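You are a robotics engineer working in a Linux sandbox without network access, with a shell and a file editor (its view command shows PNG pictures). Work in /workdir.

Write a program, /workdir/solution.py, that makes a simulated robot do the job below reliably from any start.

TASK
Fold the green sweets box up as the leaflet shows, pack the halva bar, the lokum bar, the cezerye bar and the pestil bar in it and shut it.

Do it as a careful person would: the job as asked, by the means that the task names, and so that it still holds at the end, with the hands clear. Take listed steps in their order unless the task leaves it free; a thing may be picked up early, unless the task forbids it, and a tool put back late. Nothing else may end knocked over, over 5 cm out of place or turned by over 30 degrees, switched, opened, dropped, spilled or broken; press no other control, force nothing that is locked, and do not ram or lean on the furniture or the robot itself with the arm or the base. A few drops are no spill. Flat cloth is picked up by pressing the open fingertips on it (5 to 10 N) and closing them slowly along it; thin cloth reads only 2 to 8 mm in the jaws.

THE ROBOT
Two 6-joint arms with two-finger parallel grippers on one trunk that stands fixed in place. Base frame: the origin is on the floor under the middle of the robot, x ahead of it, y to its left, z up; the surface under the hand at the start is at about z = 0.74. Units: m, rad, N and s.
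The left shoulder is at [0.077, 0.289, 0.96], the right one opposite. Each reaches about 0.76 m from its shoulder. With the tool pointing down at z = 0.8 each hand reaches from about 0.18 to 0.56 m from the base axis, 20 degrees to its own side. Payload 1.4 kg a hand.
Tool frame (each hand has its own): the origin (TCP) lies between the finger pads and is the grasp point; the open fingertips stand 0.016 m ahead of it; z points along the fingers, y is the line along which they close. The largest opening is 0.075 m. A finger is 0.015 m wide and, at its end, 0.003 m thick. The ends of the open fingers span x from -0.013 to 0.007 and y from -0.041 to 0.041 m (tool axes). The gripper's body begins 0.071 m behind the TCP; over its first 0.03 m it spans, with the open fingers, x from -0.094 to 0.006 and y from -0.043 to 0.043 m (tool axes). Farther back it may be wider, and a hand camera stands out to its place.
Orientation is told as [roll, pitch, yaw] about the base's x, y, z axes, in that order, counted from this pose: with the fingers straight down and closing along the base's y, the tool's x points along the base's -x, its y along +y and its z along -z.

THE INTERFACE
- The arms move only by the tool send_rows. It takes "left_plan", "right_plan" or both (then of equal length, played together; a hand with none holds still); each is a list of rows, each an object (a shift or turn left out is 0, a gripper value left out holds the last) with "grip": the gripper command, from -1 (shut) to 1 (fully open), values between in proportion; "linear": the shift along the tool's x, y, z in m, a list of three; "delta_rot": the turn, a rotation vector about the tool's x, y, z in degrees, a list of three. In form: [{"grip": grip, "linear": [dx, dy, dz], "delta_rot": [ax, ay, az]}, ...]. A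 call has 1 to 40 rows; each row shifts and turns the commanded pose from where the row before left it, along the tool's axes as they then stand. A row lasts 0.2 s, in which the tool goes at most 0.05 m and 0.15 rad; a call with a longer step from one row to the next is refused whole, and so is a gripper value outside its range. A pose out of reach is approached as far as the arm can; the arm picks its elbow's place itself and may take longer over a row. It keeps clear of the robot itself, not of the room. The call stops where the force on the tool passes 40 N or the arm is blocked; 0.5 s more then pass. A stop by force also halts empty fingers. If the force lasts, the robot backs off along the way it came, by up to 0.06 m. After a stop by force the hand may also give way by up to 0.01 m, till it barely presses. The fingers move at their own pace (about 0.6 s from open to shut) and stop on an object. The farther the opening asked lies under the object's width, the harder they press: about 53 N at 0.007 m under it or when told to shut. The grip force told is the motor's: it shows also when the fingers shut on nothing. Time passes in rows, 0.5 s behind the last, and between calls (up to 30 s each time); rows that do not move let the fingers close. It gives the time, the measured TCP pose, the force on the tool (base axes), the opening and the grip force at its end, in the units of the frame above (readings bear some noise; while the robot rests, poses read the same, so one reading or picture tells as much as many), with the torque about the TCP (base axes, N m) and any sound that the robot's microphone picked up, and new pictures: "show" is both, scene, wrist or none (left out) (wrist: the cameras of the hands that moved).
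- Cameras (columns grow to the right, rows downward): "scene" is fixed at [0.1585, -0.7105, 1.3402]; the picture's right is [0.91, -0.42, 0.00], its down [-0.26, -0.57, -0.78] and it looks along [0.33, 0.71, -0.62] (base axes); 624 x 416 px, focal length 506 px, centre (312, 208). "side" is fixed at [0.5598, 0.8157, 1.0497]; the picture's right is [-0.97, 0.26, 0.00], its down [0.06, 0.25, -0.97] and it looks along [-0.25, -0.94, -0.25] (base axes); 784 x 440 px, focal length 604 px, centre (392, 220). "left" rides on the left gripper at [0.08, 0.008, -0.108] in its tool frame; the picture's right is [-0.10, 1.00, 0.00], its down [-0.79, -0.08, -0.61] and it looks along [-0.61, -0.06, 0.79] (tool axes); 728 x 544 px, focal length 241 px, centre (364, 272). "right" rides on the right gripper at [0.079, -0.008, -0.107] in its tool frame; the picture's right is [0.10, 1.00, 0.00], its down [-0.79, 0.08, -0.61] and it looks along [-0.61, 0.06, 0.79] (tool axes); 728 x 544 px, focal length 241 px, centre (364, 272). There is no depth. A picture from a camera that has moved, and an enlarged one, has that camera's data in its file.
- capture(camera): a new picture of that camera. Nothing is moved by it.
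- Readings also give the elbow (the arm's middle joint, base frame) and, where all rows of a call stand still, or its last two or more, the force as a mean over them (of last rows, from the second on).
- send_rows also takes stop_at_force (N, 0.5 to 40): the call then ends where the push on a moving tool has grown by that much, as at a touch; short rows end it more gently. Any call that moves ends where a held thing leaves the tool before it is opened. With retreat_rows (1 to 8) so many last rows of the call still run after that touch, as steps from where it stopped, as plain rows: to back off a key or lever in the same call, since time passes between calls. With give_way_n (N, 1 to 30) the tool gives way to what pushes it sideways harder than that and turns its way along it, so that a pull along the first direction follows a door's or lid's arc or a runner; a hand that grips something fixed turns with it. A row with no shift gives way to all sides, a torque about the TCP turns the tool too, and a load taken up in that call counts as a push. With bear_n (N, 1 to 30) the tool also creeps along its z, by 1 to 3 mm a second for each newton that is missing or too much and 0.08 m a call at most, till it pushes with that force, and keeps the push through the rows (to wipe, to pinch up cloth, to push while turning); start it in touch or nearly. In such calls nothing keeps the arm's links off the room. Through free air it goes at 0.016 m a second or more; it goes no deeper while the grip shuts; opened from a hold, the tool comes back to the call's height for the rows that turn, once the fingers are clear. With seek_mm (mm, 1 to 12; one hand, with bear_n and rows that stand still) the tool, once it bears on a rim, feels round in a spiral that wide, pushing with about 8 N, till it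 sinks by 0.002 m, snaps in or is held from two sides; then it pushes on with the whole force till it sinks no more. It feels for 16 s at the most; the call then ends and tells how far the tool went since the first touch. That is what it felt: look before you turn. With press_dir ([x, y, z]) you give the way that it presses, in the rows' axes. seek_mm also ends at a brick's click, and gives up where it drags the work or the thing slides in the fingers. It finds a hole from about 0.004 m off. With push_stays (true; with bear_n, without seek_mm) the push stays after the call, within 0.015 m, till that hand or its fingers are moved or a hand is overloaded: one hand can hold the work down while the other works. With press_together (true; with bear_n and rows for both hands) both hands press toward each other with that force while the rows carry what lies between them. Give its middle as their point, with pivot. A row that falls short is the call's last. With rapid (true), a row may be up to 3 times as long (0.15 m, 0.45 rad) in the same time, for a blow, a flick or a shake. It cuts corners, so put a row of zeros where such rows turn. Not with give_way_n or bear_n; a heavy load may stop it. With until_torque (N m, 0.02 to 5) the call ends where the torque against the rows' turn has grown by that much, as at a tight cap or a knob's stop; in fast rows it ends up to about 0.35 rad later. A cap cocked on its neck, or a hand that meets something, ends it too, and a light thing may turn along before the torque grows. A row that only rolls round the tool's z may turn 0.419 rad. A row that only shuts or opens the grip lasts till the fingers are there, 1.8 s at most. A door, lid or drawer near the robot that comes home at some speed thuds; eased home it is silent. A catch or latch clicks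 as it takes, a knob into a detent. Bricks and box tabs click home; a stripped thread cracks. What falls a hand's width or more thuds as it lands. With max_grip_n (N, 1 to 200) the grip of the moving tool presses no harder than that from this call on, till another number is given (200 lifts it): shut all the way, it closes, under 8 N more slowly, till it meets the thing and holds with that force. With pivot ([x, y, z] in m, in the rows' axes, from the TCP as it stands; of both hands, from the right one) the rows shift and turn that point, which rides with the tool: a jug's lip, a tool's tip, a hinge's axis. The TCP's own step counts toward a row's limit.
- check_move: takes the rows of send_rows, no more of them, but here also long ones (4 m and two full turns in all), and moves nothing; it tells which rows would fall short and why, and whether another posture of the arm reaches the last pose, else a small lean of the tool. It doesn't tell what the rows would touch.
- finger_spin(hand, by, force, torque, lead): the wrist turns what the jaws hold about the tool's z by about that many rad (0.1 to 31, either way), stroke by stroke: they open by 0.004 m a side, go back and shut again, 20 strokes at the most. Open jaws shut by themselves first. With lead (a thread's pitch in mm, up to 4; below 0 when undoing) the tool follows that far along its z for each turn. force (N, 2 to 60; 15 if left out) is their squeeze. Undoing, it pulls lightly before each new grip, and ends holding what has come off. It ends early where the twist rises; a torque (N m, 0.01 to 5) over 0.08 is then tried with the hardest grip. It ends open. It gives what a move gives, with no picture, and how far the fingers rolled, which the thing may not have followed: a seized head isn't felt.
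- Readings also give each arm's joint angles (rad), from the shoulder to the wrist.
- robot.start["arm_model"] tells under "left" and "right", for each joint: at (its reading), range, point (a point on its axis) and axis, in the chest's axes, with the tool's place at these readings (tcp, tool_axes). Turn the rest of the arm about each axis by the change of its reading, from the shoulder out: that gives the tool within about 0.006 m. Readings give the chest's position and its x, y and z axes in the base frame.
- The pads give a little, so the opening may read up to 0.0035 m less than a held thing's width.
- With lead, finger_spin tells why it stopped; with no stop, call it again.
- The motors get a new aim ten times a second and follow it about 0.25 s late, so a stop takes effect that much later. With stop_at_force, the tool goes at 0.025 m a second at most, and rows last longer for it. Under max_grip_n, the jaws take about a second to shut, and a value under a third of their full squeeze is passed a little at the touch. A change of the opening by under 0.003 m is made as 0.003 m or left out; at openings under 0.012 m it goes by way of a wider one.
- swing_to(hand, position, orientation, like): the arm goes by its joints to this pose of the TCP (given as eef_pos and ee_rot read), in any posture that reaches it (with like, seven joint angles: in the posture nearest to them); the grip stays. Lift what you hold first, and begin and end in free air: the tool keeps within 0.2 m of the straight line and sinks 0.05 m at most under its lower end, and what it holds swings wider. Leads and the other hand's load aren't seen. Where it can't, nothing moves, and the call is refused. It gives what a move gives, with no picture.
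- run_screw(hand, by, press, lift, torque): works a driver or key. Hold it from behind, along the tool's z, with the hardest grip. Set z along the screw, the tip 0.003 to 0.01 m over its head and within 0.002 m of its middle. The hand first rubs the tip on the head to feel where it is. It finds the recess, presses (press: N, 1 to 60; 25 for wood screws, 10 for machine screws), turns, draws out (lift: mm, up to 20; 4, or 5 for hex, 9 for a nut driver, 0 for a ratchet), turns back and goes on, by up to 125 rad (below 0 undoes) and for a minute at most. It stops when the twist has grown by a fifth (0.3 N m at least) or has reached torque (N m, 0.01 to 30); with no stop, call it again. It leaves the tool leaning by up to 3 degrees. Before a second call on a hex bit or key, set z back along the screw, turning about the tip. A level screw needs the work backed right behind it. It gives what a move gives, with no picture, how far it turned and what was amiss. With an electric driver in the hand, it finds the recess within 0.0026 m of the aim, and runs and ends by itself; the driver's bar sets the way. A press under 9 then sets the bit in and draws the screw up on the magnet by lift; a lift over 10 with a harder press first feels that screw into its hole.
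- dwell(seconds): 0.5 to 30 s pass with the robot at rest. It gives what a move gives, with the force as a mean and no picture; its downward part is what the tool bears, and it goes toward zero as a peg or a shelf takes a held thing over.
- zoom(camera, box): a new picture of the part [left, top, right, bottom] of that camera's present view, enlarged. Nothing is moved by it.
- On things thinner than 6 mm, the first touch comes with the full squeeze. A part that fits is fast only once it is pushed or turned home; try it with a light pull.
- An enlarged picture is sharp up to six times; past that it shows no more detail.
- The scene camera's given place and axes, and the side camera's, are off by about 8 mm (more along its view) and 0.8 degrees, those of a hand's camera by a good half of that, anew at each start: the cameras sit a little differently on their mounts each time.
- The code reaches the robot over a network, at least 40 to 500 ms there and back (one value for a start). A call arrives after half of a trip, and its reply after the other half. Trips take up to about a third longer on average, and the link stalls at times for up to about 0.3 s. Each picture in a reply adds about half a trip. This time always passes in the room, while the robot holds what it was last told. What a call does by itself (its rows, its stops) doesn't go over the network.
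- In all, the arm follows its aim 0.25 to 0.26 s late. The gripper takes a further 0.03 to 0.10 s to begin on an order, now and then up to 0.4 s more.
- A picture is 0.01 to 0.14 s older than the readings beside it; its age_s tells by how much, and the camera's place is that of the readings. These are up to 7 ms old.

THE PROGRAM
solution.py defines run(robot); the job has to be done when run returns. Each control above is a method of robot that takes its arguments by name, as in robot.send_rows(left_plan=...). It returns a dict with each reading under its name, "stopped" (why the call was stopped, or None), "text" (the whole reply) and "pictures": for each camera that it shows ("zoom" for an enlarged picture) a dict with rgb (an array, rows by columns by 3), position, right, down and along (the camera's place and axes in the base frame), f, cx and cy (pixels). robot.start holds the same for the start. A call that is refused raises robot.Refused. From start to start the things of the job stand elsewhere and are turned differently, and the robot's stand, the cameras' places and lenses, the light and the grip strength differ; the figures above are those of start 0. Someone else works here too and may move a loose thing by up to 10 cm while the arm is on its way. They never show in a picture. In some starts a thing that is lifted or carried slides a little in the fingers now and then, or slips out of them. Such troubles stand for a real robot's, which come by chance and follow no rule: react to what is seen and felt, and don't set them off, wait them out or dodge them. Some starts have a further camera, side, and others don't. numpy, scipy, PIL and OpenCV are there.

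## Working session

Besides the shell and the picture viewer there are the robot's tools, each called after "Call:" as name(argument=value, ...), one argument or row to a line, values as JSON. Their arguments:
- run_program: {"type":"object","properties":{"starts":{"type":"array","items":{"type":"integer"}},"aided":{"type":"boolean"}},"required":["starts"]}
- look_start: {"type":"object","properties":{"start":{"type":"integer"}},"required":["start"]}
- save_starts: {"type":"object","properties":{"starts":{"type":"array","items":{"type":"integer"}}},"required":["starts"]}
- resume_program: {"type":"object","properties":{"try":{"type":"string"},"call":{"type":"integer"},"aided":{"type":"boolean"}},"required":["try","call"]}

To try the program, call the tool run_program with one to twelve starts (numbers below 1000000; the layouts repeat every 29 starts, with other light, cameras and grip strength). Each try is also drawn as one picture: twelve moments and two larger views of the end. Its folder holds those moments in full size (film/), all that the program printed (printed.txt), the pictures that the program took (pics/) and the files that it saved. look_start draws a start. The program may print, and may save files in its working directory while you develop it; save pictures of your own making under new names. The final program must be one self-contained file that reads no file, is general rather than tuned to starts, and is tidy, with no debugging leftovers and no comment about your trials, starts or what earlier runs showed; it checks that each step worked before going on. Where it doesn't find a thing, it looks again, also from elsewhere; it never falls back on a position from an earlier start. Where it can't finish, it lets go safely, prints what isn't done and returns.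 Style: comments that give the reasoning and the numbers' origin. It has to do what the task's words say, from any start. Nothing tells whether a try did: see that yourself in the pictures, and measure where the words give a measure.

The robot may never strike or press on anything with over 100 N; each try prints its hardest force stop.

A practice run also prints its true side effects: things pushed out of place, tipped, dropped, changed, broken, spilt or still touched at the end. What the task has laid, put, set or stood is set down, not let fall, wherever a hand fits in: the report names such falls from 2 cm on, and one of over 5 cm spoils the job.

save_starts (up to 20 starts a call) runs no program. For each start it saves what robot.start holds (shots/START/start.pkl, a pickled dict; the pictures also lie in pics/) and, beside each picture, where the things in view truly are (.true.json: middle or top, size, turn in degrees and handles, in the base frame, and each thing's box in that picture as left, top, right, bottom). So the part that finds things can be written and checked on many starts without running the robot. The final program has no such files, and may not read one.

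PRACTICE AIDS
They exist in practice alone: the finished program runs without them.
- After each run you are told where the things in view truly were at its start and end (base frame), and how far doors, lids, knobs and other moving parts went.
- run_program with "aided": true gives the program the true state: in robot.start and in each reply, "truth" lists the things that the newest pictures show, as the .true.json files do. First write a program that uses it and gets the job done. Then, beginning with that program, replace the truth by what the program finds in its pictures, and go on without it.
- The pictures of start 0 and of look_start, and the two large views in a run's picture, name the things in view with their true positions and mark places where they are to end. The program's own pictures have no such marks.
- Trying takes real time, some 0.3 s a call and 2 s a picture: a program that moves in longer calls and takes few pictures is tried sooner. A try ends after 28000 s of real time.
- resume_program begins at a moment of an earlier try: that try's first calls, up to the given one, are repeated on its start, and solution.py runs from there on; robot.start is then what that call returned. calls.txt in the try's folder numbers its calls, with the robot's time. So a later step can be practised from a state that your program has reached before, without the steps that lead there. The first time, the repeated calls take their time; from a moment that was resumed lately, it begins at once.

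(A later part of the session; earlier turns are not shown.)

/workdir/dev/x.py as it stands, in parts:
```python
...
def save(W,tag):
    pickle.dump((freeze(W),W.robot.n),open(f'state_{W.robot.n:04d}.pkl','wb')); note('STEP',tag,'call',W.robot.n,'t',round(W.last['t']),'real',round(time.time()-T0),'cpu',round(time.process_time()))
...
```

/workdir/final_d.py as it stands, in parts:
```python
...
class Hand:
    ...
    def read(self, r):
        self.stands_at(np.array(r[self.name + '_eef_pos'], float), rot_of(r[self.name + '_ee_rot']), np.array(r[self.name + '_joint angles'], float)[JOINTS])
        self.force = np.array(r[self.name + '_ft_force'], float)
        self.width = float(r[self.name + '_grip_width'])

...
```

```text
truly, at the start (base frame, m): green sweets box middle [0.477, 0.039, 0.741], turned 6.0 degrees; halva bar middle [0.52, 0.463, 0.749], turned 97.0 degrees; green sweets box inside top [0.477, 0.04, 0.743], turned 6.0 degrees; lokum bar middle [0.456, 0.358, 0.749], turned -45.0 degrees; cezerye bar middle [0.442, -0.283, 0.749], turned -79.0 degrees; pestil bar middle [0.658, -0.283, 0.749], turned 36.0 degrees; green sweets box left front ear middle [0.368, -0.065, 0.741], turned to -0.0 degrees (shut 90.0, open 0.0); green sweets box left side middle [0.358, 0.027, 0.741], turned to 0.0 degrees (shut 90.0, open 0.0); green sweets box left back ear middle [0.349, 0.115, 0.741], turned to 0.0 degrees (shut 90.0, open 0.0); green sweets box inner wall middle [0.491, -0.101, 0.741], turned to 0.0 degrees (shut 90.0, open 0.0); green sweets box left lid wing middle [0.351, 0.203, 0.741], turned to 0.0 degrees (shut 90.0, open 0.0); green sweets box wall top middle [0.488, -0.076, 0.741], turned to -0.0 degrees (shut 90.0, open 0.0); green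 sweets box front wall middle [0.486, -0.05, 0.741], turned to -0.0 degrees (shut 90.0, open 0.0); green sweets box back wall middle [0.468, 0.127, 0.741], turned to -0.0 degrees (shut 90.0, open 0.0); green sweets box lid middle [0.459, 0.211, 0.741], turned to -0.0 degrees (shut 90.0, open 0.0); green sweets box lid flap middle [0.451, 0.29, 0.741], turned to 0.0 degrees (shut 90.0, open 0.0)
truly, at the end (base frame, m): green sweets box middle [0.453, -0.013, 0.741], turned -18.0 degrees; green sweets box inside top [0.454, -0.012, 0.743], turned -18.0 degrees; cezerye bar middle [0.444, 0.013, 0.752], turned 72.0 degrees; green sweets box wall top middle [0.433, -0.074, 0.787], turned to 88.1 degrees (shut 90.0, open 0.0); green sweets box left front ear middle [0.369, -0.052, 0.764], turned to 89.6 degrees (shut 90.0, open 0.0); green sweets box front wall middle [0.432, -0.077, 0.764], turned to 89.3 degrees (shut 90.0, open 0.0); green sweets box inner wall middle [0.434, -0.07, 0.765], turned to 91.0 degrees (shut 90.0, open 0.0); green sweets box lid flap middle [0.436, -0.066, 0.764], turned to 84.8 degrees (shut 90.0, open 0.0); green sweets box left lid wing middle [0.368, 0.02, 0.767], turned to 89.8 degrees (shut 90.0, open 0.0); green sweets box left side middle [0.362, 0.017, 0.764], turned to 89.7 degrees (shut 90.0, open 0.0); green sweets box right front ear middle [0.498, -0.095, 0.764], turned to 89.6 degrees (shut 90.0, open 0.0); green sweets box back wall middle [0.475, 0.051, 0.764], turned to 87.4 degrees (shut 90.0, open 0.0); green sweets box lid middle [0.456, -0.007, 0.784], turned to 94.8 degrees (shut 90.0, open 0.0); green sweets box right side middle [0.545, -0.044, 0.764], turned to 89.7 degrees (shut 90.0, open 0.0)
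truly, parts that move: green sweets box left front ear turns from 90 (shut) to 0 (open) degrees: -0 at the start, -28.1 to 156.5 on the way, 89.6 at the end; green sweets box left side turns from 90 (shut) to 0 (open) degrees: 0 at the start, 0 to 141.9 on the way, 89.7 at the end; green sweets box left back ear turns from 90 (shut) to 0 (open) degrees: 0 at the start, -28.1 to 159.8 on the way, 89.8 at the end; green sweets box inner wall turns from 90 (shut) to 0 (open) degrees: 0 at the start, -0.1 to 121.2 on the way, 91 at the end; green sweets box left lid wing turns from 90 (shut) to 0 (open) degrees: 0 at the start, 0 to 162.5 on the way, 89.8 at the end; green sweets box wall top turns from 90 (shut) to 0 (open) degrees: -0 at the start, -0 to 92.1 on the way, 88.1 at the end; green sweets box front wall turns from 90 (shut) to 0 (open) degrees: -0 at the start, -0.1 to 90.9 on the way, 89.3 at the end; green sweets box back wall turns from 90 (shut) to 0 (open) degrees: -0 at the start, -0.4 to 90.7 on the way, 87.4 at the end
   16 s: side- edge, try 1
   58 s: side-, try 1
  140 s: side-, try 2
  210 s: side+ edge, try 1
  282 s: side+, try 1
  362 s: fear+, try 1
  477 s: fear-, try 1
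  598 s: bear+, try 1
  671 s: bear-, try 1
  796 s: side+ upright, try 1
  831 s: side- upright, try 1
  854 s: inner edge, try 1
  889 s: front, try 1
  966 s: curl, try 1
 1024 s: roll, try 1
         out of reach
 1042 s: roll, try 2
 1210 s: roll, try 3
 1300 s: roll, try 4
 1438 s: flap edge, try 1
         the box has moved
 1468 s: flap edge, try 2
 1498 s: flap, try 1
 1578 s: wing+ edge, try 1
 1651 s: wing+, try 1
         the box has moved
 1694 s: bear-, try 2
 1810 s: wing+, try 2
 1925 s: wing+, try 3
 1977 s: wing- edge, try 1
 2048 s: wing-, try 1
 2121 s: halva, try 1
 2197 s: lokum, try 1
 2263 s: cezerye, try 1
         the cezerye bar is not in the jaws
 2325 s: cezerye, try 2
         the cezerye bar has moved
 2356 s: cezerye, try 3
 2423 s: pestil, try 1
         the pestil bar has moved
 2506 s: pestil, try 2
 2599 s: lift, try 1
 2664 s: raise, try 1
 2799 s: shut, try 1
The box is folded, packed and shut.

start 1063: the program ran to its end; ended at 2136 s after 1400 calls; force stops 0; side effects: none; picture: runs/115_start1063/film.png
truly, at the start (base frame, m): green sweets box middle [0.434, -0.166, 0.741], turned 13.0 degrees; halva bar middle [0.344, 0.216, 0.749], turned -124.0 degrees; green sweets box inside top [0.434, -0.165, 0.743], turned 13.0 degrees; lokum bar middle [0.306, 0.32, 0.749], turned -19.0 degrees; cezerye bar middle [0.463, -0.431, 0.749], turned 146.0 degrees; pestil bar middle [0.662, -0.386, 0.749], turned 99.0 degrees; green sweets box left lid wing middle [0.289, -0.019, 0.741], turned to 0.0 degrees (shut 90.0, open 0.0); green sweets box lid flap middle [0.377, 0.08, 0.741], turned to 0.0 degrees (shut 90.0, open 0.0); green sweets box lid middle [0.395, 0.003, 0.741], turned to -0.0 degrees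 (shut 90.0, open 0.0); green sweets box left front ear middle [0.339, -0.283, 0.741], turned to -0.0 degrees (shut 90.0, open 0.0); green sweets box left back ear middle [0.298, -0.107, 0.741], turned to 0.0 degrees (shut 90.0, open 0.0); green sweets box left side middle [0.318, -0.193, 0.741], turned to 0.0 degrees (shut 90.0, open 0.0); green sweets box back wall middle [0.414, -0.079, 0.741], turned to -0.0 degrees (shut 90.0, open 0.0); green sweets box front wall middle [0.454, -0.253, 0.741], turned to -0.0 degrees (shut 90.0, open 0.0); green sweets box wall top middle [0.46, -0.279, 0.741], turned to -0.0 degrees (shut 90.0, open 0.0); green sweets box inner wall middle [0.466, -0.303, 0.741], turned to 0.0 degrees (shut 90.0, open 0.0)
truly, at the end (base frame, m): green sweets box middle [0.435, 0.01, 0.741], turned -6.0 degrees; green sweets box inside top [0.436, 0.011, 0.743], turned -6.0 degrees; cezerye bar middle [0.494, 0.008, 0.752], turned -97.0 degrees; pestil bar middle [0.379, 0.021, 0.752], turned -97.0 degrees; green sweets box back wall middle [0.443, 0.077, 0.764], turned to 88.1 degrees (shut 90.0, open 0.0); green sweets box left front ear middle [0.361, -0.046, 0.764], turned to 89.6 degrees (shut 90.0, open 0.0); green sweets box wall top middle [0.428, -0.053, 0.787], turned to 90.2 degrees (shut 90.0, open 0.0); green sweets box left lid wing middle [0.344, 0.025, 0.766], turned to 89.6 degrees (shut 90.0, open 0.0); green sweets box front wall middle [0.428, -0.057, 0.764], turned to 89.3 degrees (shut 90.0, open 0.0); green sweets box left side middle [0.339, 0.02, 0.764], turned to 89.6 degrees (shut 90.0, open 0.0); green sweets box inner wall middle [0.429, -0.05, 0.764], turned to 88.9 degrees (shut 90.0, open 0.0); green sweets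 box lid flap middle [0.429, -0.045, 0.762], turned to 84.8 degrees (shut 90.0, open 0.0); green sweets box lid middle [0.436, 0.016, 0.783], turned to 94.9 degrees (shut 90.0, open 0.0); green sweets box right back ear middle [0.513, 0.065, 0.764], turned to 89.5 degrees (shut 90.0, open 0.0); green sweets box right front ear middle [0.496, -0.061, 0.764], turned to 89.6 degrees (shut 90.0, open 0.0); green sweets box right lid wing middle [0.527, 0.004, 0.766], turned to 91.2 degrees (shut 90.0, open 0.0)
truly, parts that move: green sweets box left lid wing turns from 90 (shut) to 0 (open) degrees: 0 at the start, 0 to 160 on the way, 89.6 at the end; green sweets box lid flap turns from 90 (shut) to 0 (open) degrees: 0 at the start, 0 to 123.5 on the way, 84.8 at the end; green sweets box lid turns from 90 (shut) to 0 (open) degrees: -0 at the start, -0.6 to 94.9 on the way, 94.9 at the end; green sweets box left front ear turns from 90 (shut) to 0 (open) degrees: -0 at the start, -20.4 to 155.6 on the way, 89.6 at the end; green sweets box left back ear turns from 90 (shut) to 0 (open) degrees: 0 at the start, -20.4 to 158 on the way, 89.4 at the end; green sweets box left side turns from 90 (shut) to 0 (open) degrees: 0 at the start, 0 to 141.7 on the way, 89.6 at the end; green sweets box back wall turns from 90 (shut) to 0 (open) degrees: -0 at the start, -0.5 to 90.6 on the way, 88.1 at the end; green sweets box front wall turns from 90 (shut) to 0 (open) degrees: -0 at the start, -0.1 to 91 on the way, 89.3 at the end
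   14 s: side- edge, try 1
   52 s: side-, try 1
  127 s: side-, try 2
  171 s: side+ edge, try 1
         the box has moved
  194 s: side+ edge, try 2
  221 s: side+, try 1
  282 s: fear+, try 1
  331 s: fear-, try 1
  389 s: bear+, try 1
  452 s: bear-, try 1
  558 s: side+ upright, try 1
  581 s: side- upright, try 1
  603 s: inner edge, try 1
  632 s: front, try 1
  691 s: front, try 2
  744 s: roll, try 1
  812 s: flap edge, try 1
  844 s: flap, try 1
  916 s: wing+ edge, try 1
  982 s: wing+, try 1
 1062 s: wing- edge, try 1
 1104 s: wing-, try 1
 1211 s: wing-, try 2
 1258 s: wing-, try 3
 1302 s: wing-, try 4
 1360 s: wing-, try 5
 1409 s: wing-, try 6
 1517 s: halva, try 1
         the halva bar is not in the jaws
 1582 s: halva, try 2
 1646 s: lokum, try 1
 1702 s: cezerye, try 1
 1756 s: pestil, try 1
 1827 s: pestil, try 2
 1877 s: lift, try 1
 1963 s: raise, try 1
 2018 s: shut, try 1
The box is folded, packed and shut.

start 1064: the program ran to its end; ended at 2712 s after 1546 calls; force stops 4, the hardest at 41 N; side effects: none; picture: runs/115_start1064/film.png
truly, at the start (base frame, m): green sweets box middle [0.354, -0.071, 0.741], turned 0.0 degrees; halva bar middle [0.273, 0.258, 0.749], turned -1.0 degrees; green sweets box inside top [0.354, -0.069, 0.743], turned 0.0 degrees; lokum bar middle [0.446, 0.293, 0.749], turned 77.0 degrees; cezerye bar middle [0.25, -0.302, 0.749], turned -4.0 degrees; pestil bar middle [0.401, -0.289, 0.749], turned -174.0 degrees; green sweets box lid middle [0.354, 0.102, 0.741], turned to -0.0 degrees (shut 90.0, open 0.0); green sweets box back wall middle [0.354, 0.018, 0.741], turned to -0.0 degrees (shut 90.0, open 0.0); green sweets box left lid wing middle [0.245, 0.105, 0.741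], turned to 0.0 degrees (shut 90.0, open 0.0); green sweets box lid flap middle [0.354, 0.182, 0.741], turned to 0.0 degrees (shut 90.0, open 0.0); green sweets box inner wall middle [0.354, -0.212, 0.741], turned to 0.0 degrees (shut 90.0, open 0.0); green sweets box left back ear middle [0.235, 0.018, 0.741], turned to 0.0 degrees (shut 90.0, open 0.0); green sweets box wall top middle [0.354, -0.186, 0.741], turned to -0.0 degrees (shut 90.0, open 0.0); green sweets box front wall middle [0.354, -0.16, 0.741], turned to -0.0 degrees (shut 90.0, open 0.0); green sweets box right lid wing middle [0.463, 0.105, 0.741], turned to 0.0 degrees (shut 90.0, open 0.0); green sweets box left front ear middle [0.235, -0.163, 0.741], turned to -0.0 degrees (shut 90.0, open 0.0)
truly, at the end (base frame, m): green sweets box middle [0.311, -0.04, 0.741], turned -40.0 degrees; green sweets box inside top [0.312, -0.039, 0.743], turned -40.0 degrees; pestil bar middle [0.362, -0.071, 0.752], turned -130.0 degrees; green sweets box right front ear middle [0.322, -0.132, 0.764], turned to 89.6 degrees (shut 90.0, open 0.0); green sweets box wall top middle [0.27, -0.088, 0.787], turned to 87.2 degrees (shut 90.0, open 0.0); green sweets box front wall middle [0.268, -0.091, 0.764], turned to 89.3 degrees (shut 90.0, open 0.0); green sweets box inner wall middle [0.273, -0.086, 0.765], turned to 91.9 degrees (shut 90.0, open 0.0); green sweets box right side middle [0.385, -0.102, 0.764], turned to 89.7 degrees (shut 90.0, open 0.0); green sweets box lid flap middle [0.276, -0.082, 0.763], turned to 84.3 degrees (shut 90.0, open 0.0); green sweets box right lid wing middle [0.384, -0.094, 0.767], turned to 94.2 degrees (shut 90.0, open 0.0); green sweets box left back ear middle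 [0.297, 0.055, 0.764], turned to 89.4 degrees (shut 90.0, open 0.0); green sweets box lid middle [0.316, -0.034, 0.784], turned to 95.3 degrees (shut 90.0, open 0.0); green sweets box left front ear middle [0.218, -0.045, 0.764], turned to 89.6 degrees (shut 90.0, open 0.0); green sweets box left lid wing middle [0.244, 0.023, 0.767], turned to 89.7 degrees (shut 90.0, open 0.0); green sweets box left side middle [0.237, 0.022, 0.764], turned to 89.7 degrees (shut 90.0, open 0.0); green sweets box right back ear middle [0.406, -0.037, 0.764], turned to 89.4 degrees (shut 90.0, open 0.0)
truly, parts that move: green sweets box lid turns from 90 (shut) to 0 (open) degrees: -0 at the start, -0.1 to 95.4 on the way, 95.3 at the end; green sweets box back wall turns from 90 (shut) to 0 (open) degrees: -0 at the start, -1.6 to 90.6 on the way, 87.4 at the end; green sweets box left lid wing turns from 90 (shut) to 0 (open) degrees: 0 at the start, 0 to 161.4 on the way, 89.7 at the end; green sweets box lid flap turns from 90 (shut) to 0 (open) degrees: 0 at the start, 0 to 138.9 on the way, 84.3 at the end; green sweets box inner wall turns from 90 (shut) to 0 (open) degrees: 0 at the start, 0 to 125.9 on the way, 91.9 at the end; green sweets box left back ear turns from 90 (shut) to 0 (open) degrees: 0 at the start, -17.2 to 158.1 on the way, 89.4 at the end; green sweets box wall top turns from 90 (shut) to 0 (open) degrees: -0 at the start, -0 to 89.4 on the way, 87.2 at the end; green sweets box front wall turns from 90 (shut) to 0 (open) degrees: -0 at the start, -0.1 to 91 on the way, 89.3 at the end
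   16 s: side+ edge, try 1
   53 s: side+, try 1
  142 s: side+, try 2
  202 s: side- edge, try 1
  276 s: side-, try 1
  359 s: side-, try 2
  442 s: fear+, try 1
  559 s: fear-, try 1
  626 s: bear+, try 1
         the box has moved
  702 s: bear+, try 2
  811 s: bear-, try 1
  878 s: side+ upright, try 1
  906 s: side- upright, try 1
  930 s: inner edge, try 1
 1003 s: front, try 1
 1121 s: roll, try 1
 1306 s: roll, try 2
 1394 s: flap edge, try 1
 1436 s: flap edge, try 2
 1465 s: flap, try 1
 1554 s: wing+ edge, try 1
 1630 s: wing+ edge, try 2
 1666 s: wing+, try 1
 1746 s: wing+, try 2
 1810 s: wing+, try 3
 1863 s: wing- edge, try 1
 1903 s: wing-, try 1
 2036 s: wing-, try 2
 2089 s: halva, try 1
 2162 s: lokum, try 1
 2238 s: cezerye, try 1
 2305 s: pestil, try 1
 2364 s: lift, try 1
 2463 s: raise, try 1
 2542 s: shut, try 1
         the flap has missed the box
 2658 s: press, try 1
The box is folded, packed and shut.

start 1065: the program ran to its end; ended at 1989 s after 1253 calls; force stops 0; side effects: none; picture: runs/115_start1065/film.png
truly, at the start (base frame, m): green sweets box middle [0.339, -0.004, 0.741], turned -11.0 degrees; halva bar middle [0.364, 0.465, 0.749], turned -83.0 degrees; green sweets box inside top [0.339, -0.002, 0.743], turned -11.0 degrees; lokum bar middle [0.552, 0.309, 0.749], turned -67.0 degrees; cezerye bar middle [0.268, -0.252, 0.749], turned -125.0 degrees; pestil bar middle [0.49, -0.262, 0.749], turned -21.0 degrees; green sweets box left front ear middle [0.204, -0.071, 0.741], turned to -0.0 degrees (shut 90.0, open 0.0); green sweets box front wall middle [0.322, -0.091, 0.741], turned to -0.0 degrees (shut 90.0, open 0.0); green sweets box wall top middle [0.317, -0.117, 0.741], turned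 to -0.0 degrees (shut 90.0, open 0.0); green sweets box left lid wing middle [0.265, 0.19, 0.741], turned to 0.0 degrees (shut 90.0, open 0.0); green sweets box inner wall middle [0.312, -0.142, 0.741], turned to 0.0 degrees (shut 90.0, open 0.0); green sweets box left back ear middle [0.239, 0.106, 0.741], turned to 0.0 degrees (shut 90.0, open 0.0); green sweets box left side middle [0.222, 0.019, 0.741], turned to 0.0 degrees (shut 90.0, open 0.0); green sweets box lid middle [0.372, 0.167, 0.741], turned to -0.0 degrees (shut 90.0, open 0.0); green sweets box back wall middle [0.356, 0.084, 0.741], turned to -0.0 degrees (shut 90.0, open 0.0); green sweets box lid flap middle [0.387, 0.245, 0.741], turned to 0.0 degrees (shut 90.0, open 0.0)
truly, at the end (base frame, m): green sweets box middle [0.377, 0.085, 0.741], turned -12.0 degrees; green sweets box inside top [0.377, 0.087, 0.743], turned -12.0 degrees; pestil bar middle [0.318, 0.098, 0.752], turned 78.0 degrees; green sweets box back wall middle [0.391, 0.151, 0.764], turned to 87.4 degrees (shut 90.0, open 0.0); green sweets box left lid wing middle [0.288, 0.11, 0.766], turned to 90.4 degrees (shut 90.0, open 0.0); green sweets box left side middle [0.283, 0.106, 0.764], turned to 89.7 degrees (shut 90.0, open 0.0); green sweets box lid middle [0.379, 0.092, 0.783], turned to 95.6 degrees (shut 90.0, open 0.0); green sweets box right back ear middle [0.46, 0.132, 0.764], turned to 89.5 degrees (shut 90.0, open 0.0); green sweets box wall top middle [0.364, 0.023, 0.787], turned to 89.2 degrees (shut 90.0, open 0.0); green sweets box lid flap middle [0.365, 0.031, 0.762], turned to 83.9 degrees (shut 90.0, open 0.0); green sweets box inner wall middle [0.364, 0.027, 0.765], turned to 89.9 degrees (shut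 90.0, open 0.0); green sweets box right lid wing middle [0.467, 0.071, 0.766], turned to 92.1 degrees (shut 90.0, open 0.0); green sweets box front wall middle [0.363, 0.02, 0.764], turned to 89.3 degrees (shut 90.0, open 0.0); green sweets box right side middle [0.471, 0.065, 0.764], turned to 89.7 degrees (shut 90.0, open 0.0); green sweets box right front ear middle [0.43, 0.009, 0.764], turned to 89.6 degrees (shut 90.0, open 0.0)
truly, parts that move: green sweets box left front ear turns from 90 (shut) to 0 (open) degrees: -0 at the start, -31.7 to 158.7 on the way, 89.6 at the end; green sweets box front wall turns from 90 (shut) to 0 (open) degrees: -0 at the start, -0.1 to 90.7 on the way, 89.3 at the end; green sweets box wall top turns from 90 (shut) to 0 (open) degrees: -0 at the start, -0 to 91.2 on the way, 89.2 at the end; green sweets box left lid wing turns from 90 (shut) to 0 (open) degrees: 0 at the start, 0 to 159.6 on the way, 90.4 at the end; green sweets box inner wall turns from 90 (shut) to 0 (open) degrees: 0 at the start, 0 to 126.8 on the way, 89.9 at the end; green sweets box left back ear turns from 90 (shut) to 0 (open) degrees: 0 at the start, -31.7 to 157.9 on the way, 90.1 at the end; green sweets box left side turns from 90 (shut) to 0 (open) degrees: 0 at the start, 0 to 144.3 on the way, 89.7 at the end; green sweets box lid turns from 90 (shut) to 0 (open) degrees: -0 at the start, -0.2 to 95.6 on the way, 95.6 at the end
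   16 s: side+ edge, try 1
   58 s: side+ edge, try 2
   99 s: side+, try 1
  194 s: side- edge, try 1
  270 s: side-, try 1
  352 s: side-, try 2
  405 s: fear+, try 1
  472 s: fear-, try 1
  583 s: bear+, try 1
  648 s: bear-, try 1
  715 s: side+ upright, try 1
  742 s: inner edge, try 1
  774 s: front, try 1
  842 s: roll, try 1
  954 s: flap edge, try 1
         the box has moved
  978 s: flap edge, try 2
 1003 s: flap edge, try 3
 1030 s: flap, try 1
 1101 s: wing+ edge, try 1
 1175 s: wing+, try 1
 1255 s: wing- edge, try 1
 1330 s: wing-, try 1
 1411 s: wing-, try 2
 1467 s: wing-, try 3
 1508 s: halva, try 1
 1577 s: lokum, try 1
 1648 s: cezerye, try 1
 1706 s: pestil, try 1
 1771 s: lift, try 1
 1827 s: raise, try 1
 1883 s: shut, try 1
The box is folded, packed and shut.

start 1066: the program ran to its end; ended at 1998 s after 1268 calls; force stops 0; side effects: none; picture: runs/115_start1066/film.png
truly, at the start (base frame, m): green sweets box middle [0.29, 0.142, 0.741], turned -142.0 degrees; halva bar middle [0.202, 0.334, 0.749], turned 172.0 degrees; green sweets box inside top [0.291, 0.14, 0.743], turned -142.0 degrees; lokum bar middle [0.386, 0.383, 0.749], turned 65.0 degrees; cezerye bar middle [0.193, -0.14, 0.749], turned -54.0 degrees; pestil bar middle [0.367, -0.245, 0.749], turned 173.0 degrees; green sweets box right back ear middle [0.251, -0.001, 0.741], turned to 0.0 degrees (shut 90.0, open 0.0); green sweets box left front ear middle [0.327, 0.287, 0.741], turned to -0.0 degrees (shut 90.0, open 0.0); green sweets box wall top middle [0.219, 0.232, 0.741], turned to -0.0 degrees (shut 90.0, open 0.0); green sweets box front wall middle [0.235, 0.212, 0.741], turned to -0.0 degrees (shut 90.0, open 0.0); green sweets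 box inner wall middle [0.203, 0.252, 0.741], turned to 0.0 degrees (shut 90.0, open 0.0); green sweets box right side middle [0.196, 0.068, 0.741], turned to 0.0 degrees (shut 90.0, open 0.0); green sweets box right lid wing middle [0.313, -0.064, 0.741], turned to 0.0 degrees (shut 90.0, open 0.0); green sweets box back wall middle [0.345, 0.071, 0.741], turned to -0.0 degrees (shut 90.0, open 0.0); green sweets box left side middle [0.384, 0.215, 0.741], turned to 0.0 degrees (shut 90.0, open 0.0); green sweets box lid middle [0.397, 0.005, 0.741], turned to -0.0 degrees (shut 90.0, open 0.0)
truly, at the end (base frame, m): green sweets box middle [0.318, 0.002, 0.741], turned -170.0 degrees; green sweets box wall top middle [0.306, 0.065, 0.787], turned to 87.9 degrees (shut 90.0, open 0.0); green sweets box right back ear middle [0.259, -0.072, 0.764], turned to 89.3 degrees (shut 90.0, open 0.0); green sweets box front wall middle [0.306, 0.068, 0.764], turned to 89.3 degrees (shut 90.0, open 0.0); green sweets box lid flap middle [0.308, 0.057, 0.774], turned to 88.6 degrees (shut 90.0, open 0.0); green sweets box inner wall middle [0.307, 0.061, 0.765], turned to 91.2 degrees (shut 90.0, open 0.0); green sweets box back wall middle [0.329, -0.064, 0.764], turned to 87.0 degrees (shut 90.0, open 0.0); green sweets box left back ear middle [0.399, -0.048, 0.764], turned to 89.3 degrees (shut 90.0, open 0.0); green sweets box lid middle [0.319, -0.005, 0.789], turned to 90.4 degrees (shut 90.0, open 0.0); green sweets box right lid wing middle [0.228, -0.017, 0.773], turned to 90.4 degrees (shut 90.0, open 0.0); green sweets box right side middle [0.222, -0.014, 0.764], turned to 89.5 degrees (shut 90.0, open 0.0); green sweets box left lid wing middle [0.409, 0.015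, 0.773], turned to 90.0 degrees (shut 90.0, open 0.0); green sweets box left side middle [0.413, 0.019, 0.764], turned to 89.6 degrees (shut 90.0, open 0.0)
truly, parts that move: green sweets box right back ear turns from 90 (shut) to 0 (open) degrees: 0 at the start, -20.4 to 160.1 on the way, 89.3 at the end; green sweets box left front ear turns from 90 (shut) to 0 (open) degrees: -0 at the start, -17.4 to 153.4 on the way, 89.6 at the end; green sweets box wall top turns from 90 (shut) to 0 (open) degrees: -0 at the start, -0 to 92.4 on the way, 87.9 at the end; green sweets box front wall turns from 90 (shut) to 0 (open) degrees: -0 at the start, -0.1 to 91.7 on the way, 89.3 at the end; green sweets box inner wall turns from 90 (shut) to 0 (open) degrees: 0 at the start, 0 to 126.2 on the way, 91.2 at the end; green sweets box right side turns from 90 (shut) to 0 (open) degrees: 0 at the start, 0 to 139.5 on the way, 89.5 at the end; green sweets box right lid wing turns from 90 (shut) to 0 (open) degrees: 0 at the start, 0 to 161.2 on the way, 90.4 at the end; green sweets box back wall turns from 90 (shut) to 0 (open) degrees: -0 at the start, -0.4 to 90.6 on the way, 87 at the end
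   14 s: side- edge, try 1
   50 s: side-, try 1
  128 s: side+ edge, try 1
  168 s: side+, try 1
  279 s: side+, try 2
  337 s: fear+, try 1
  386 s: fear-, try 1
  450 s: bear+, try 1
  557 s: bear-, try 1
  661 s: side- upright, try 1
  694 s: inner edge, try 1
  724 s: front, try 1
  789 s: roll, try 1
  874 s: flap edge, try 1
  908 s: flap, try 1
  977 s: wing+ edge, try 1
         the box has moved
 1000 s: wing+ edge, try 2
 1056 s: wing+, try 1
 1138 s: wing+, try 2
 1187 s: wing+, try 3
 1234 s: wing- edge, try 1
 1296 s: wing-, try 1
 1363 s: halva, try 1
 1437 s: halva, try 2
 1495 s: lokum, try 1
 1551 s: cezerye, try 1
 1607 s: cezerye, try 2
 1666 s: pestil, try 1
 1719 s: lift, try 1
 1819 s: raise, try 1
 1887 s: shut, try 1
The box is folded, packed and shut.
```

```bash
cd /workdir && cmp solution.py final_d.py && ls runs/115_start1055 runs/115_start1055/film && ls runs/115_start1055/pics | tail -30 && python3 -c "
from PIL import Image
print(Image.open('runs/115_start1055/film.png').size)"; cat runs/115_start1055/calls.txt | tail -5
```

```text
runs/115_start1055:
calls.txt
film
film.png
pics
printed.txt
solution.py

runs/115_start1055/film:
00_0s.png
01_120s.png
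02_350s.png
03_629s.png
04_859s.png
05_1151s.png
06_1469s.png
07_1538s.png
08_1727s.png
09_1899s.png
10_2191s.png
11_2261s.png
944_right.json
944_right.png
945_scene.json
945_scene.png
946_side.json
946_side.png
949_right.json
949_right.png
965_left.json
965_left.png
966_right.json
966_right.png
967_scene.json
967_scene.png
968_side.json
968_side.png
970_left.json
970_left.png
979_left.json
979_left.png
980_right.json
980_right.png
981_scene.json
981_scene.png
982_side.json
982_side.png
988_left.json
988_left.png
991_right.json
991_right.png
(1280, 1000)
1310 2250.7 s capture
1311 2251.3 s capture
1312 2251.8 s capture
1313 2257.3 s send_rows
1314 2260.8 s send_rows
```

View /workdir/runs/115_start1064/film.png

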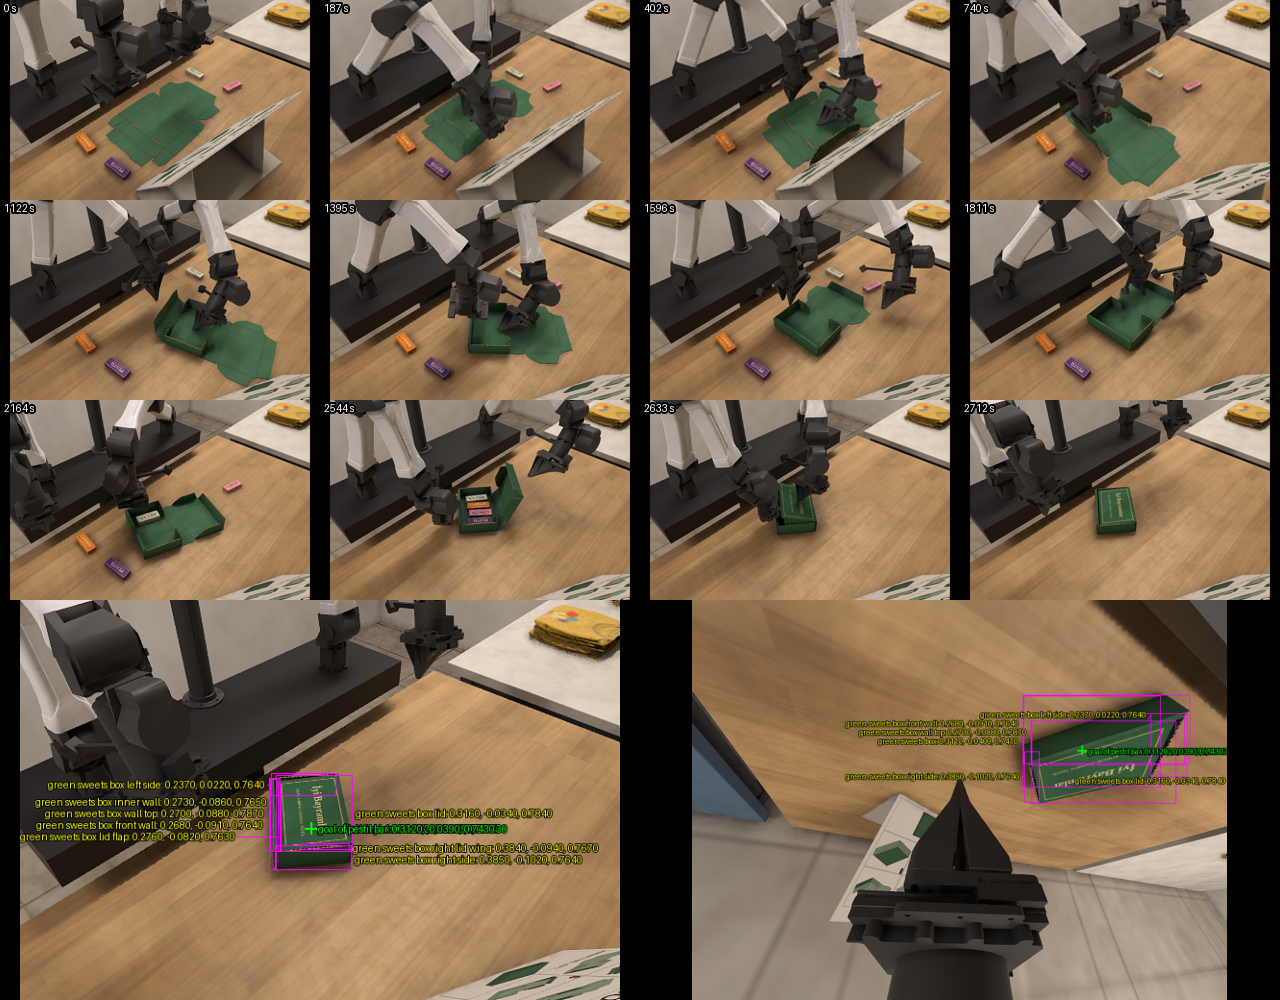

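```bash
cd /workdir && cat > /tmp/m1.py <<'E'
import re,glob,os,numpy as np,cv2
from PIL import Image,ImageDraw
def crop(f,half,size):
    im=Image.open(f).convert('RGB'); a=np.asarray(im).astype(int)
    m=((a[...,1]>a[...,0]+8)&(a[...,1]>a[...,2]+5)).astype(np.uint8)
    m=cv2.morphologyEx(m,cv2.MORPH_CLOSE,np.ones((7,7),np.uint8))
    n,l,s,c=cv2.connectedComponentsWithStats(m)
    if n<2: return im.resize((size,size))
    k=1+s[1:,4].argmax(); x,y=s[k,0]+s[k,2]/2,s[k,1]+s[k,3]/2; half=max(half,0.6*max(s[k,2:4]))
    return im.crop((int(x-half),int(y-half),int(x+half),int(y+half))).resize((size,size),Image.LANCZOS)
A=Image.new('RGB',(1500,1000)); B=Image.new('RGB',(1600,801))
for i,s in enumerate(range(1055,1067)):
    d=f'runs/115_start{s}'; txt=open(d+'/printed.txt').read()
    calls=[(int(l.split()[0]),float(l.split()[1])) for l in open(d+'/calls.txt') if l.split()[0].isdigit()]
    for j,step in enumerate(('lift','shut')):
        t=int(re.findall(r'(\d+) s: %s, try 1'%step,txt)[0]); n=max(c for c,tt in calls if tt<=t+1)
        f=max((f for f in glob.glob(d+'/pics/*_scene.png') if int(os.path.basename(f).split('_')[0])<=n),key=lambda f:int(os.path.basename(f).split('_')[0]))
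        im=crop(f,70,250); ImageDraw.Draw(im).text((3,3),f'{s} {step}',fill='yellow'); A.paste(im,((i%3)*500+j*250,(i//3)*250))
    im=Image.open(sorted(glob.glob(d+'/film/*.png'))[-1]).convert('RGB').resize((400,267),Image.LANCZOS); ImageDraw.Draw(im).text((3,3),str(s),fill='yellow'); B.paste(im,((i%4)*400,(i//4)*267))
A.save('/tmp/packed115.png'); B.save('/tmp/end115.png')
E
python3 /tmp/m1.py
```

```text
(no output)
```

View /tmp/packed115.png

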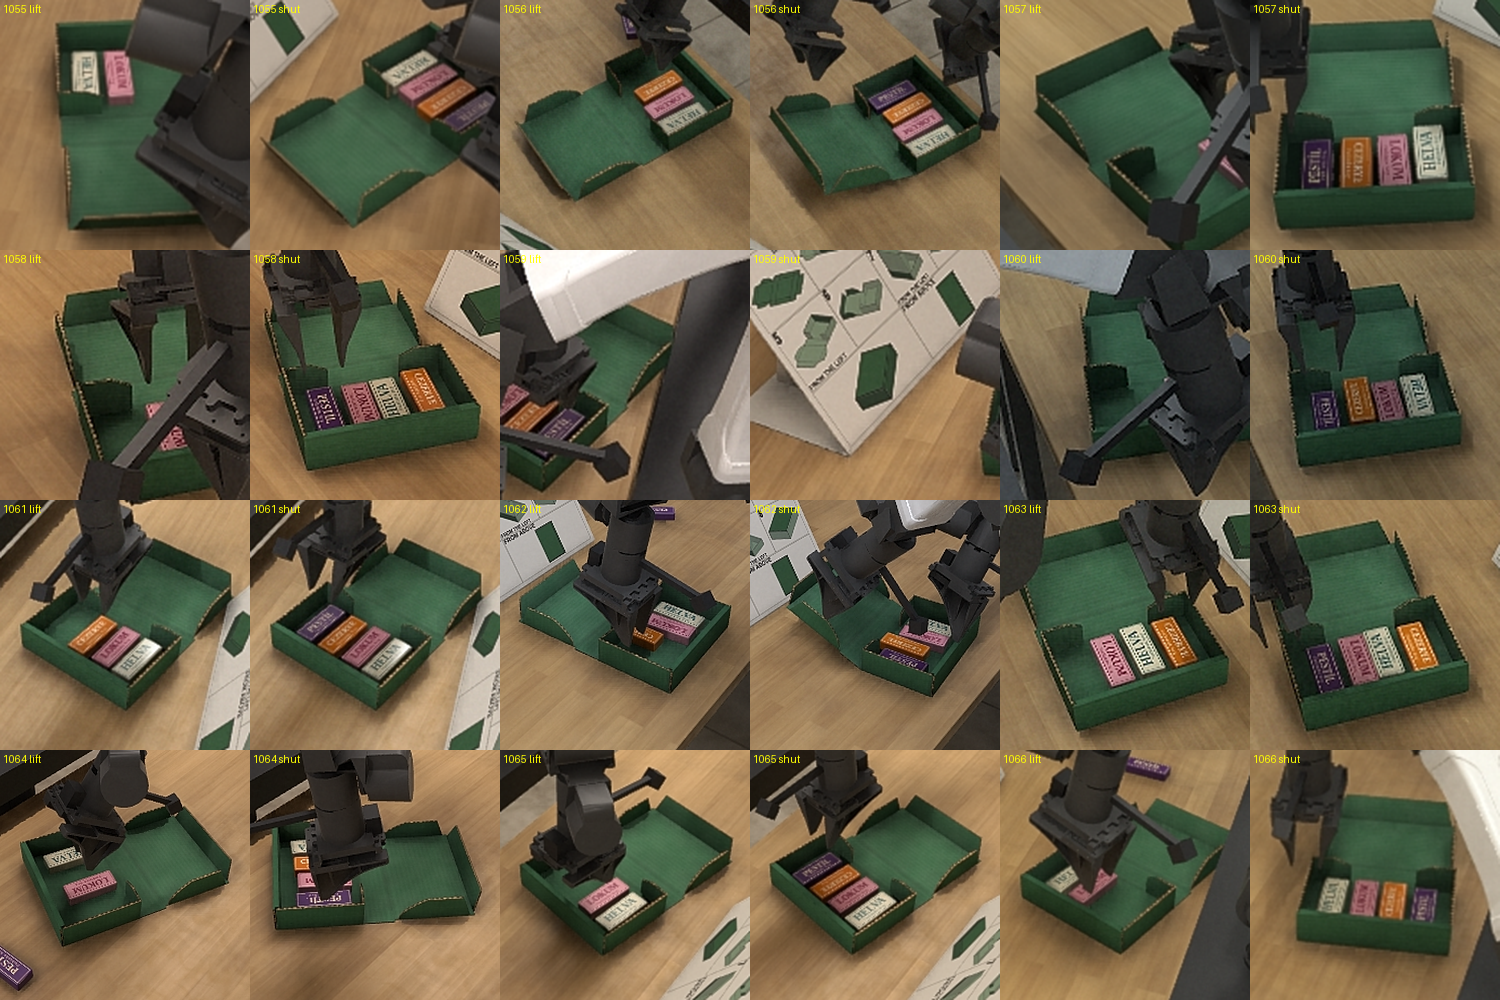

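View /tmp/end115.png

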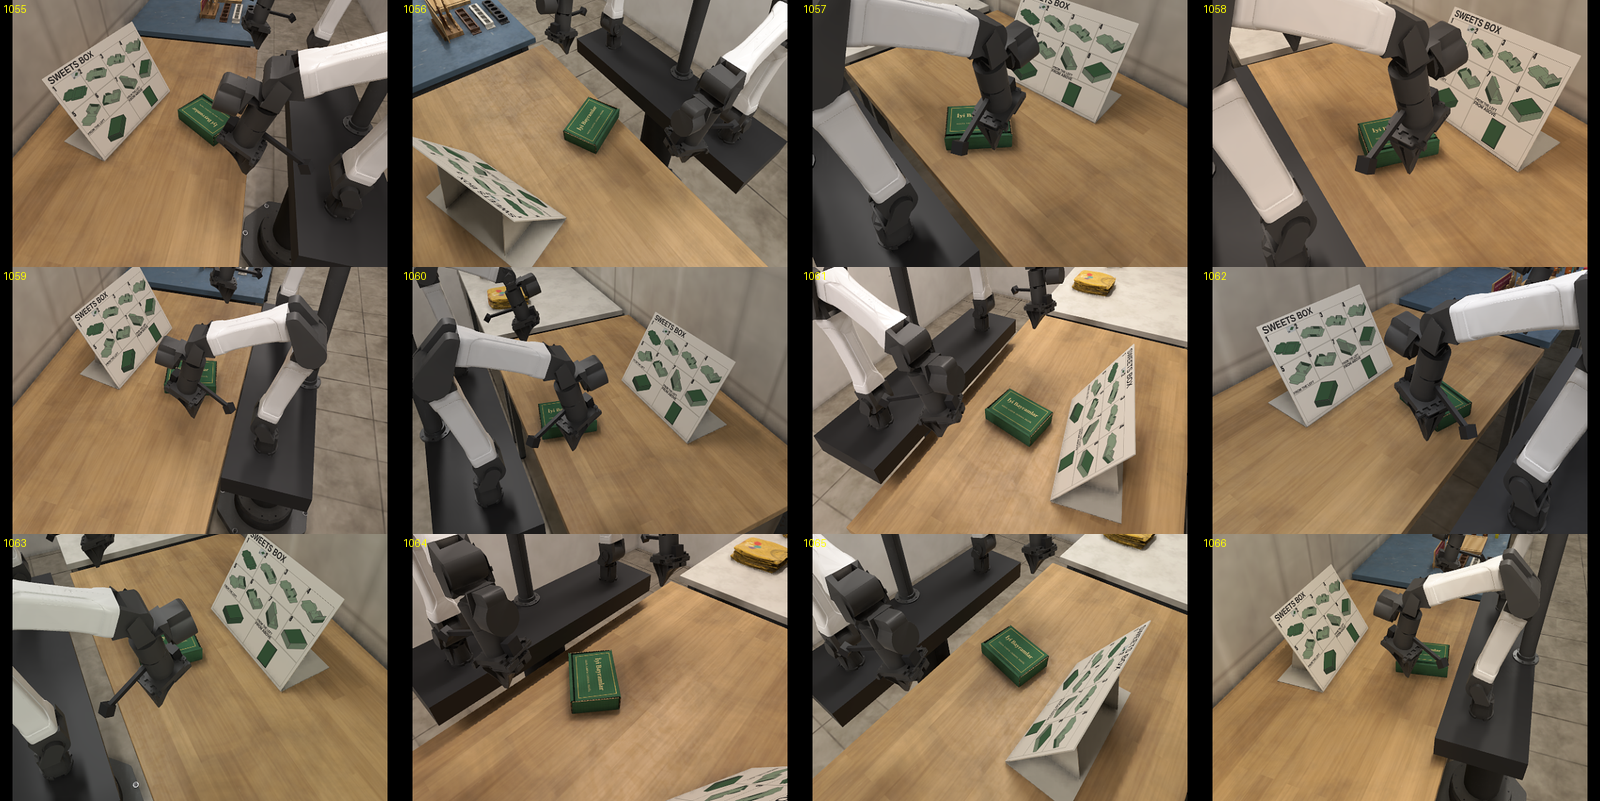

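```bash
cd /workdir && cmp solution.py runs/115_start1055/solution.py && echo same; grep -n -i "truth\|pickle\|open(\|np.load\|imread\|imwrite\|\.save(\|debug\|TODO\|earlier run\|practice\|start [0-9]\|print(" solution.py; head -30 solution.py; tail -45 solution.py
```

```text
same
2607:        print(f'         {trouble}')
2713:        print(f'{W.last["t"]:5.0f} s: {name}, try {W.tries[name]}')
2717:            print(f'         {trouble}')
2734:        print('The box is folded, packed and shut.')
2736:        print(f'Stopped: {trouble}. Not done: {", ".join(left_to_do(W))}.')
"""Fold the green sweets box, pack the four bars in it and shut it.

The leaflet's order: both sides up, the four ears in, the front wall up, its top and the inner wall rolled over
until the tabs click, the lid's flap and wings up, (the bars go in here), the lid over, and its flap tucked in.

The box is a model of 15 stiff panels on 14 creases. Its outline is fitted to the pictures after each stroke,
together with the errors of the arms and cameras, so the hands are placed as their own cameras see the box.
The next step always follows from the fitted state: one that has not worked is done again, from another side.
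Each stroke is worked out in many variants, and the one with the most room for both arms is taken; where there
is none, the box is first slid to a better place.

Lengths are in m and angles in degrees, unless a comment says otherwise; places on the box are in mm.
"""
import copy
import itertools
import re
from collections import Counter, defaultdict
from functools import partial
from types import SimpleNamespace

import cv2
import numpy as np
from scipy.sparse.csgraph import dijkstra
from scipy.spatial.transform import Rotation

RNG = np.random.default_rng(0)


# ---------------------------------------------------------------- rotations
UP = np.array([0.0, 0.0, 1.0])
                    back_off(W, h)
                park(W, h, slope=6 if turn < 3 else 2)
                waiting.remove(h)
            except Trouble:
                pass


MOST_TRIES = 9


def work(W):
    """Do step after step until the pictures show the job done."""
    step, tried = next_step(W), defaultdict(list)
    while step:
        name, action = step
        if W.tries[name] == MOST_TRIES:
            raise Trouble(f'the step "{name}" has failed again and again')
        W.tried = tried[name]
        W.tries[name] += 1
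        print(f'{W.last["t"]:5.0f} s: {name}, try {W.tries[name]}')
        try:
            action()
        except Trouble as trouble:
            print(f'         {trouble}')
            clear_hands(W)
            W.loosen(0.006, 2, 5)
            observe(W)
        step = next_step(W)


def left_to_do(W):
    folded = min(W.box.ang[n] for n in ROLL) > 75
    return ['fold the box'] * (not folded) + [f'pack the {name} bar' for name in BARS if name not in W.packed] + ['shut the lid']


def run(robot):
    W = World(robot)
    try:
        survey(W)
        work(W)
        print('The box is folded, packed and shut.')
    except (Trouble, robot.Refused) as trouble:
        print(f'Stopped: {trouble}. Not done: {", ".join(left_to_do(W))}.')
    finally:
        clear_hands(W)
```

```bash
cd /workdir && cat > /tmp/m2.py <<'E'
exec(open('/tmp/m1.py').read().split("A=Image.new")[0])
num=lambda f:int(os.path.basename(f).split('_')[0])
A=Image.new('RGB',(1620,1260))
for i,s in enumerate(range(1055,1067)):
    d=f'runs/115_start{s}'
    for j,c in enumerate(('scene','left','right')):
        fs=sorted(glob.glob(d+f'/pics/*_{c}.png'),key=num)
        if c=='scene': print(s,num(fs[-1]),len(fs),open(d+'/calls.txt').read().split('\n')[-2])
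        im=crop(fs[-1],60,180); ImageDraw.Draw(im).text((3,3),f'{s} {c} {num(fs[-1])}',fill='yellow'); A.paste(im,((i%3)*540+j*180,(i//3)*180))
fs=sorted(glob.glob('runs/115_start1059/pics/*.png'),key=num)[-48:]
fs=[f for f in fs if 'side' not in f][-39:-12]
for k,f in enumerate(fs):
    im=crop(f,60,180); ImageDraw.Draw(im).text((3,3),'1059 '+os.path.basename(f),fill='yellow'); A.paste(im,((k%9)*180,720+(k//9)*180))
A.save('/tmp/last115.png')
E
python3 /tmp/m2.py
```

```text
1055 1359 47 1314 2260.8 s send_rows
1056 1407 47 1367 2117.4 s send_rows
1057 1175 41 1133 1837.0 s send_rows
1058 1146 38 1107 1722.8 s send_rows
1059 1462 48 1421 2154.3 s send_rows
1060 1275 42 1234 1850.2 s send_rows
1061 1274 44 1233 2111.7 s send_rows
1062 1725 59 1678 2924.0 s send_rows
1063 1440 48 1400 2135.8 s send_rows
1064 1591 53 1546 2711.6 s send_rows
1065 1292 43 1253 1989.1 s send_rows
1066 1307 43 1268 1998.0 s send_rows
```

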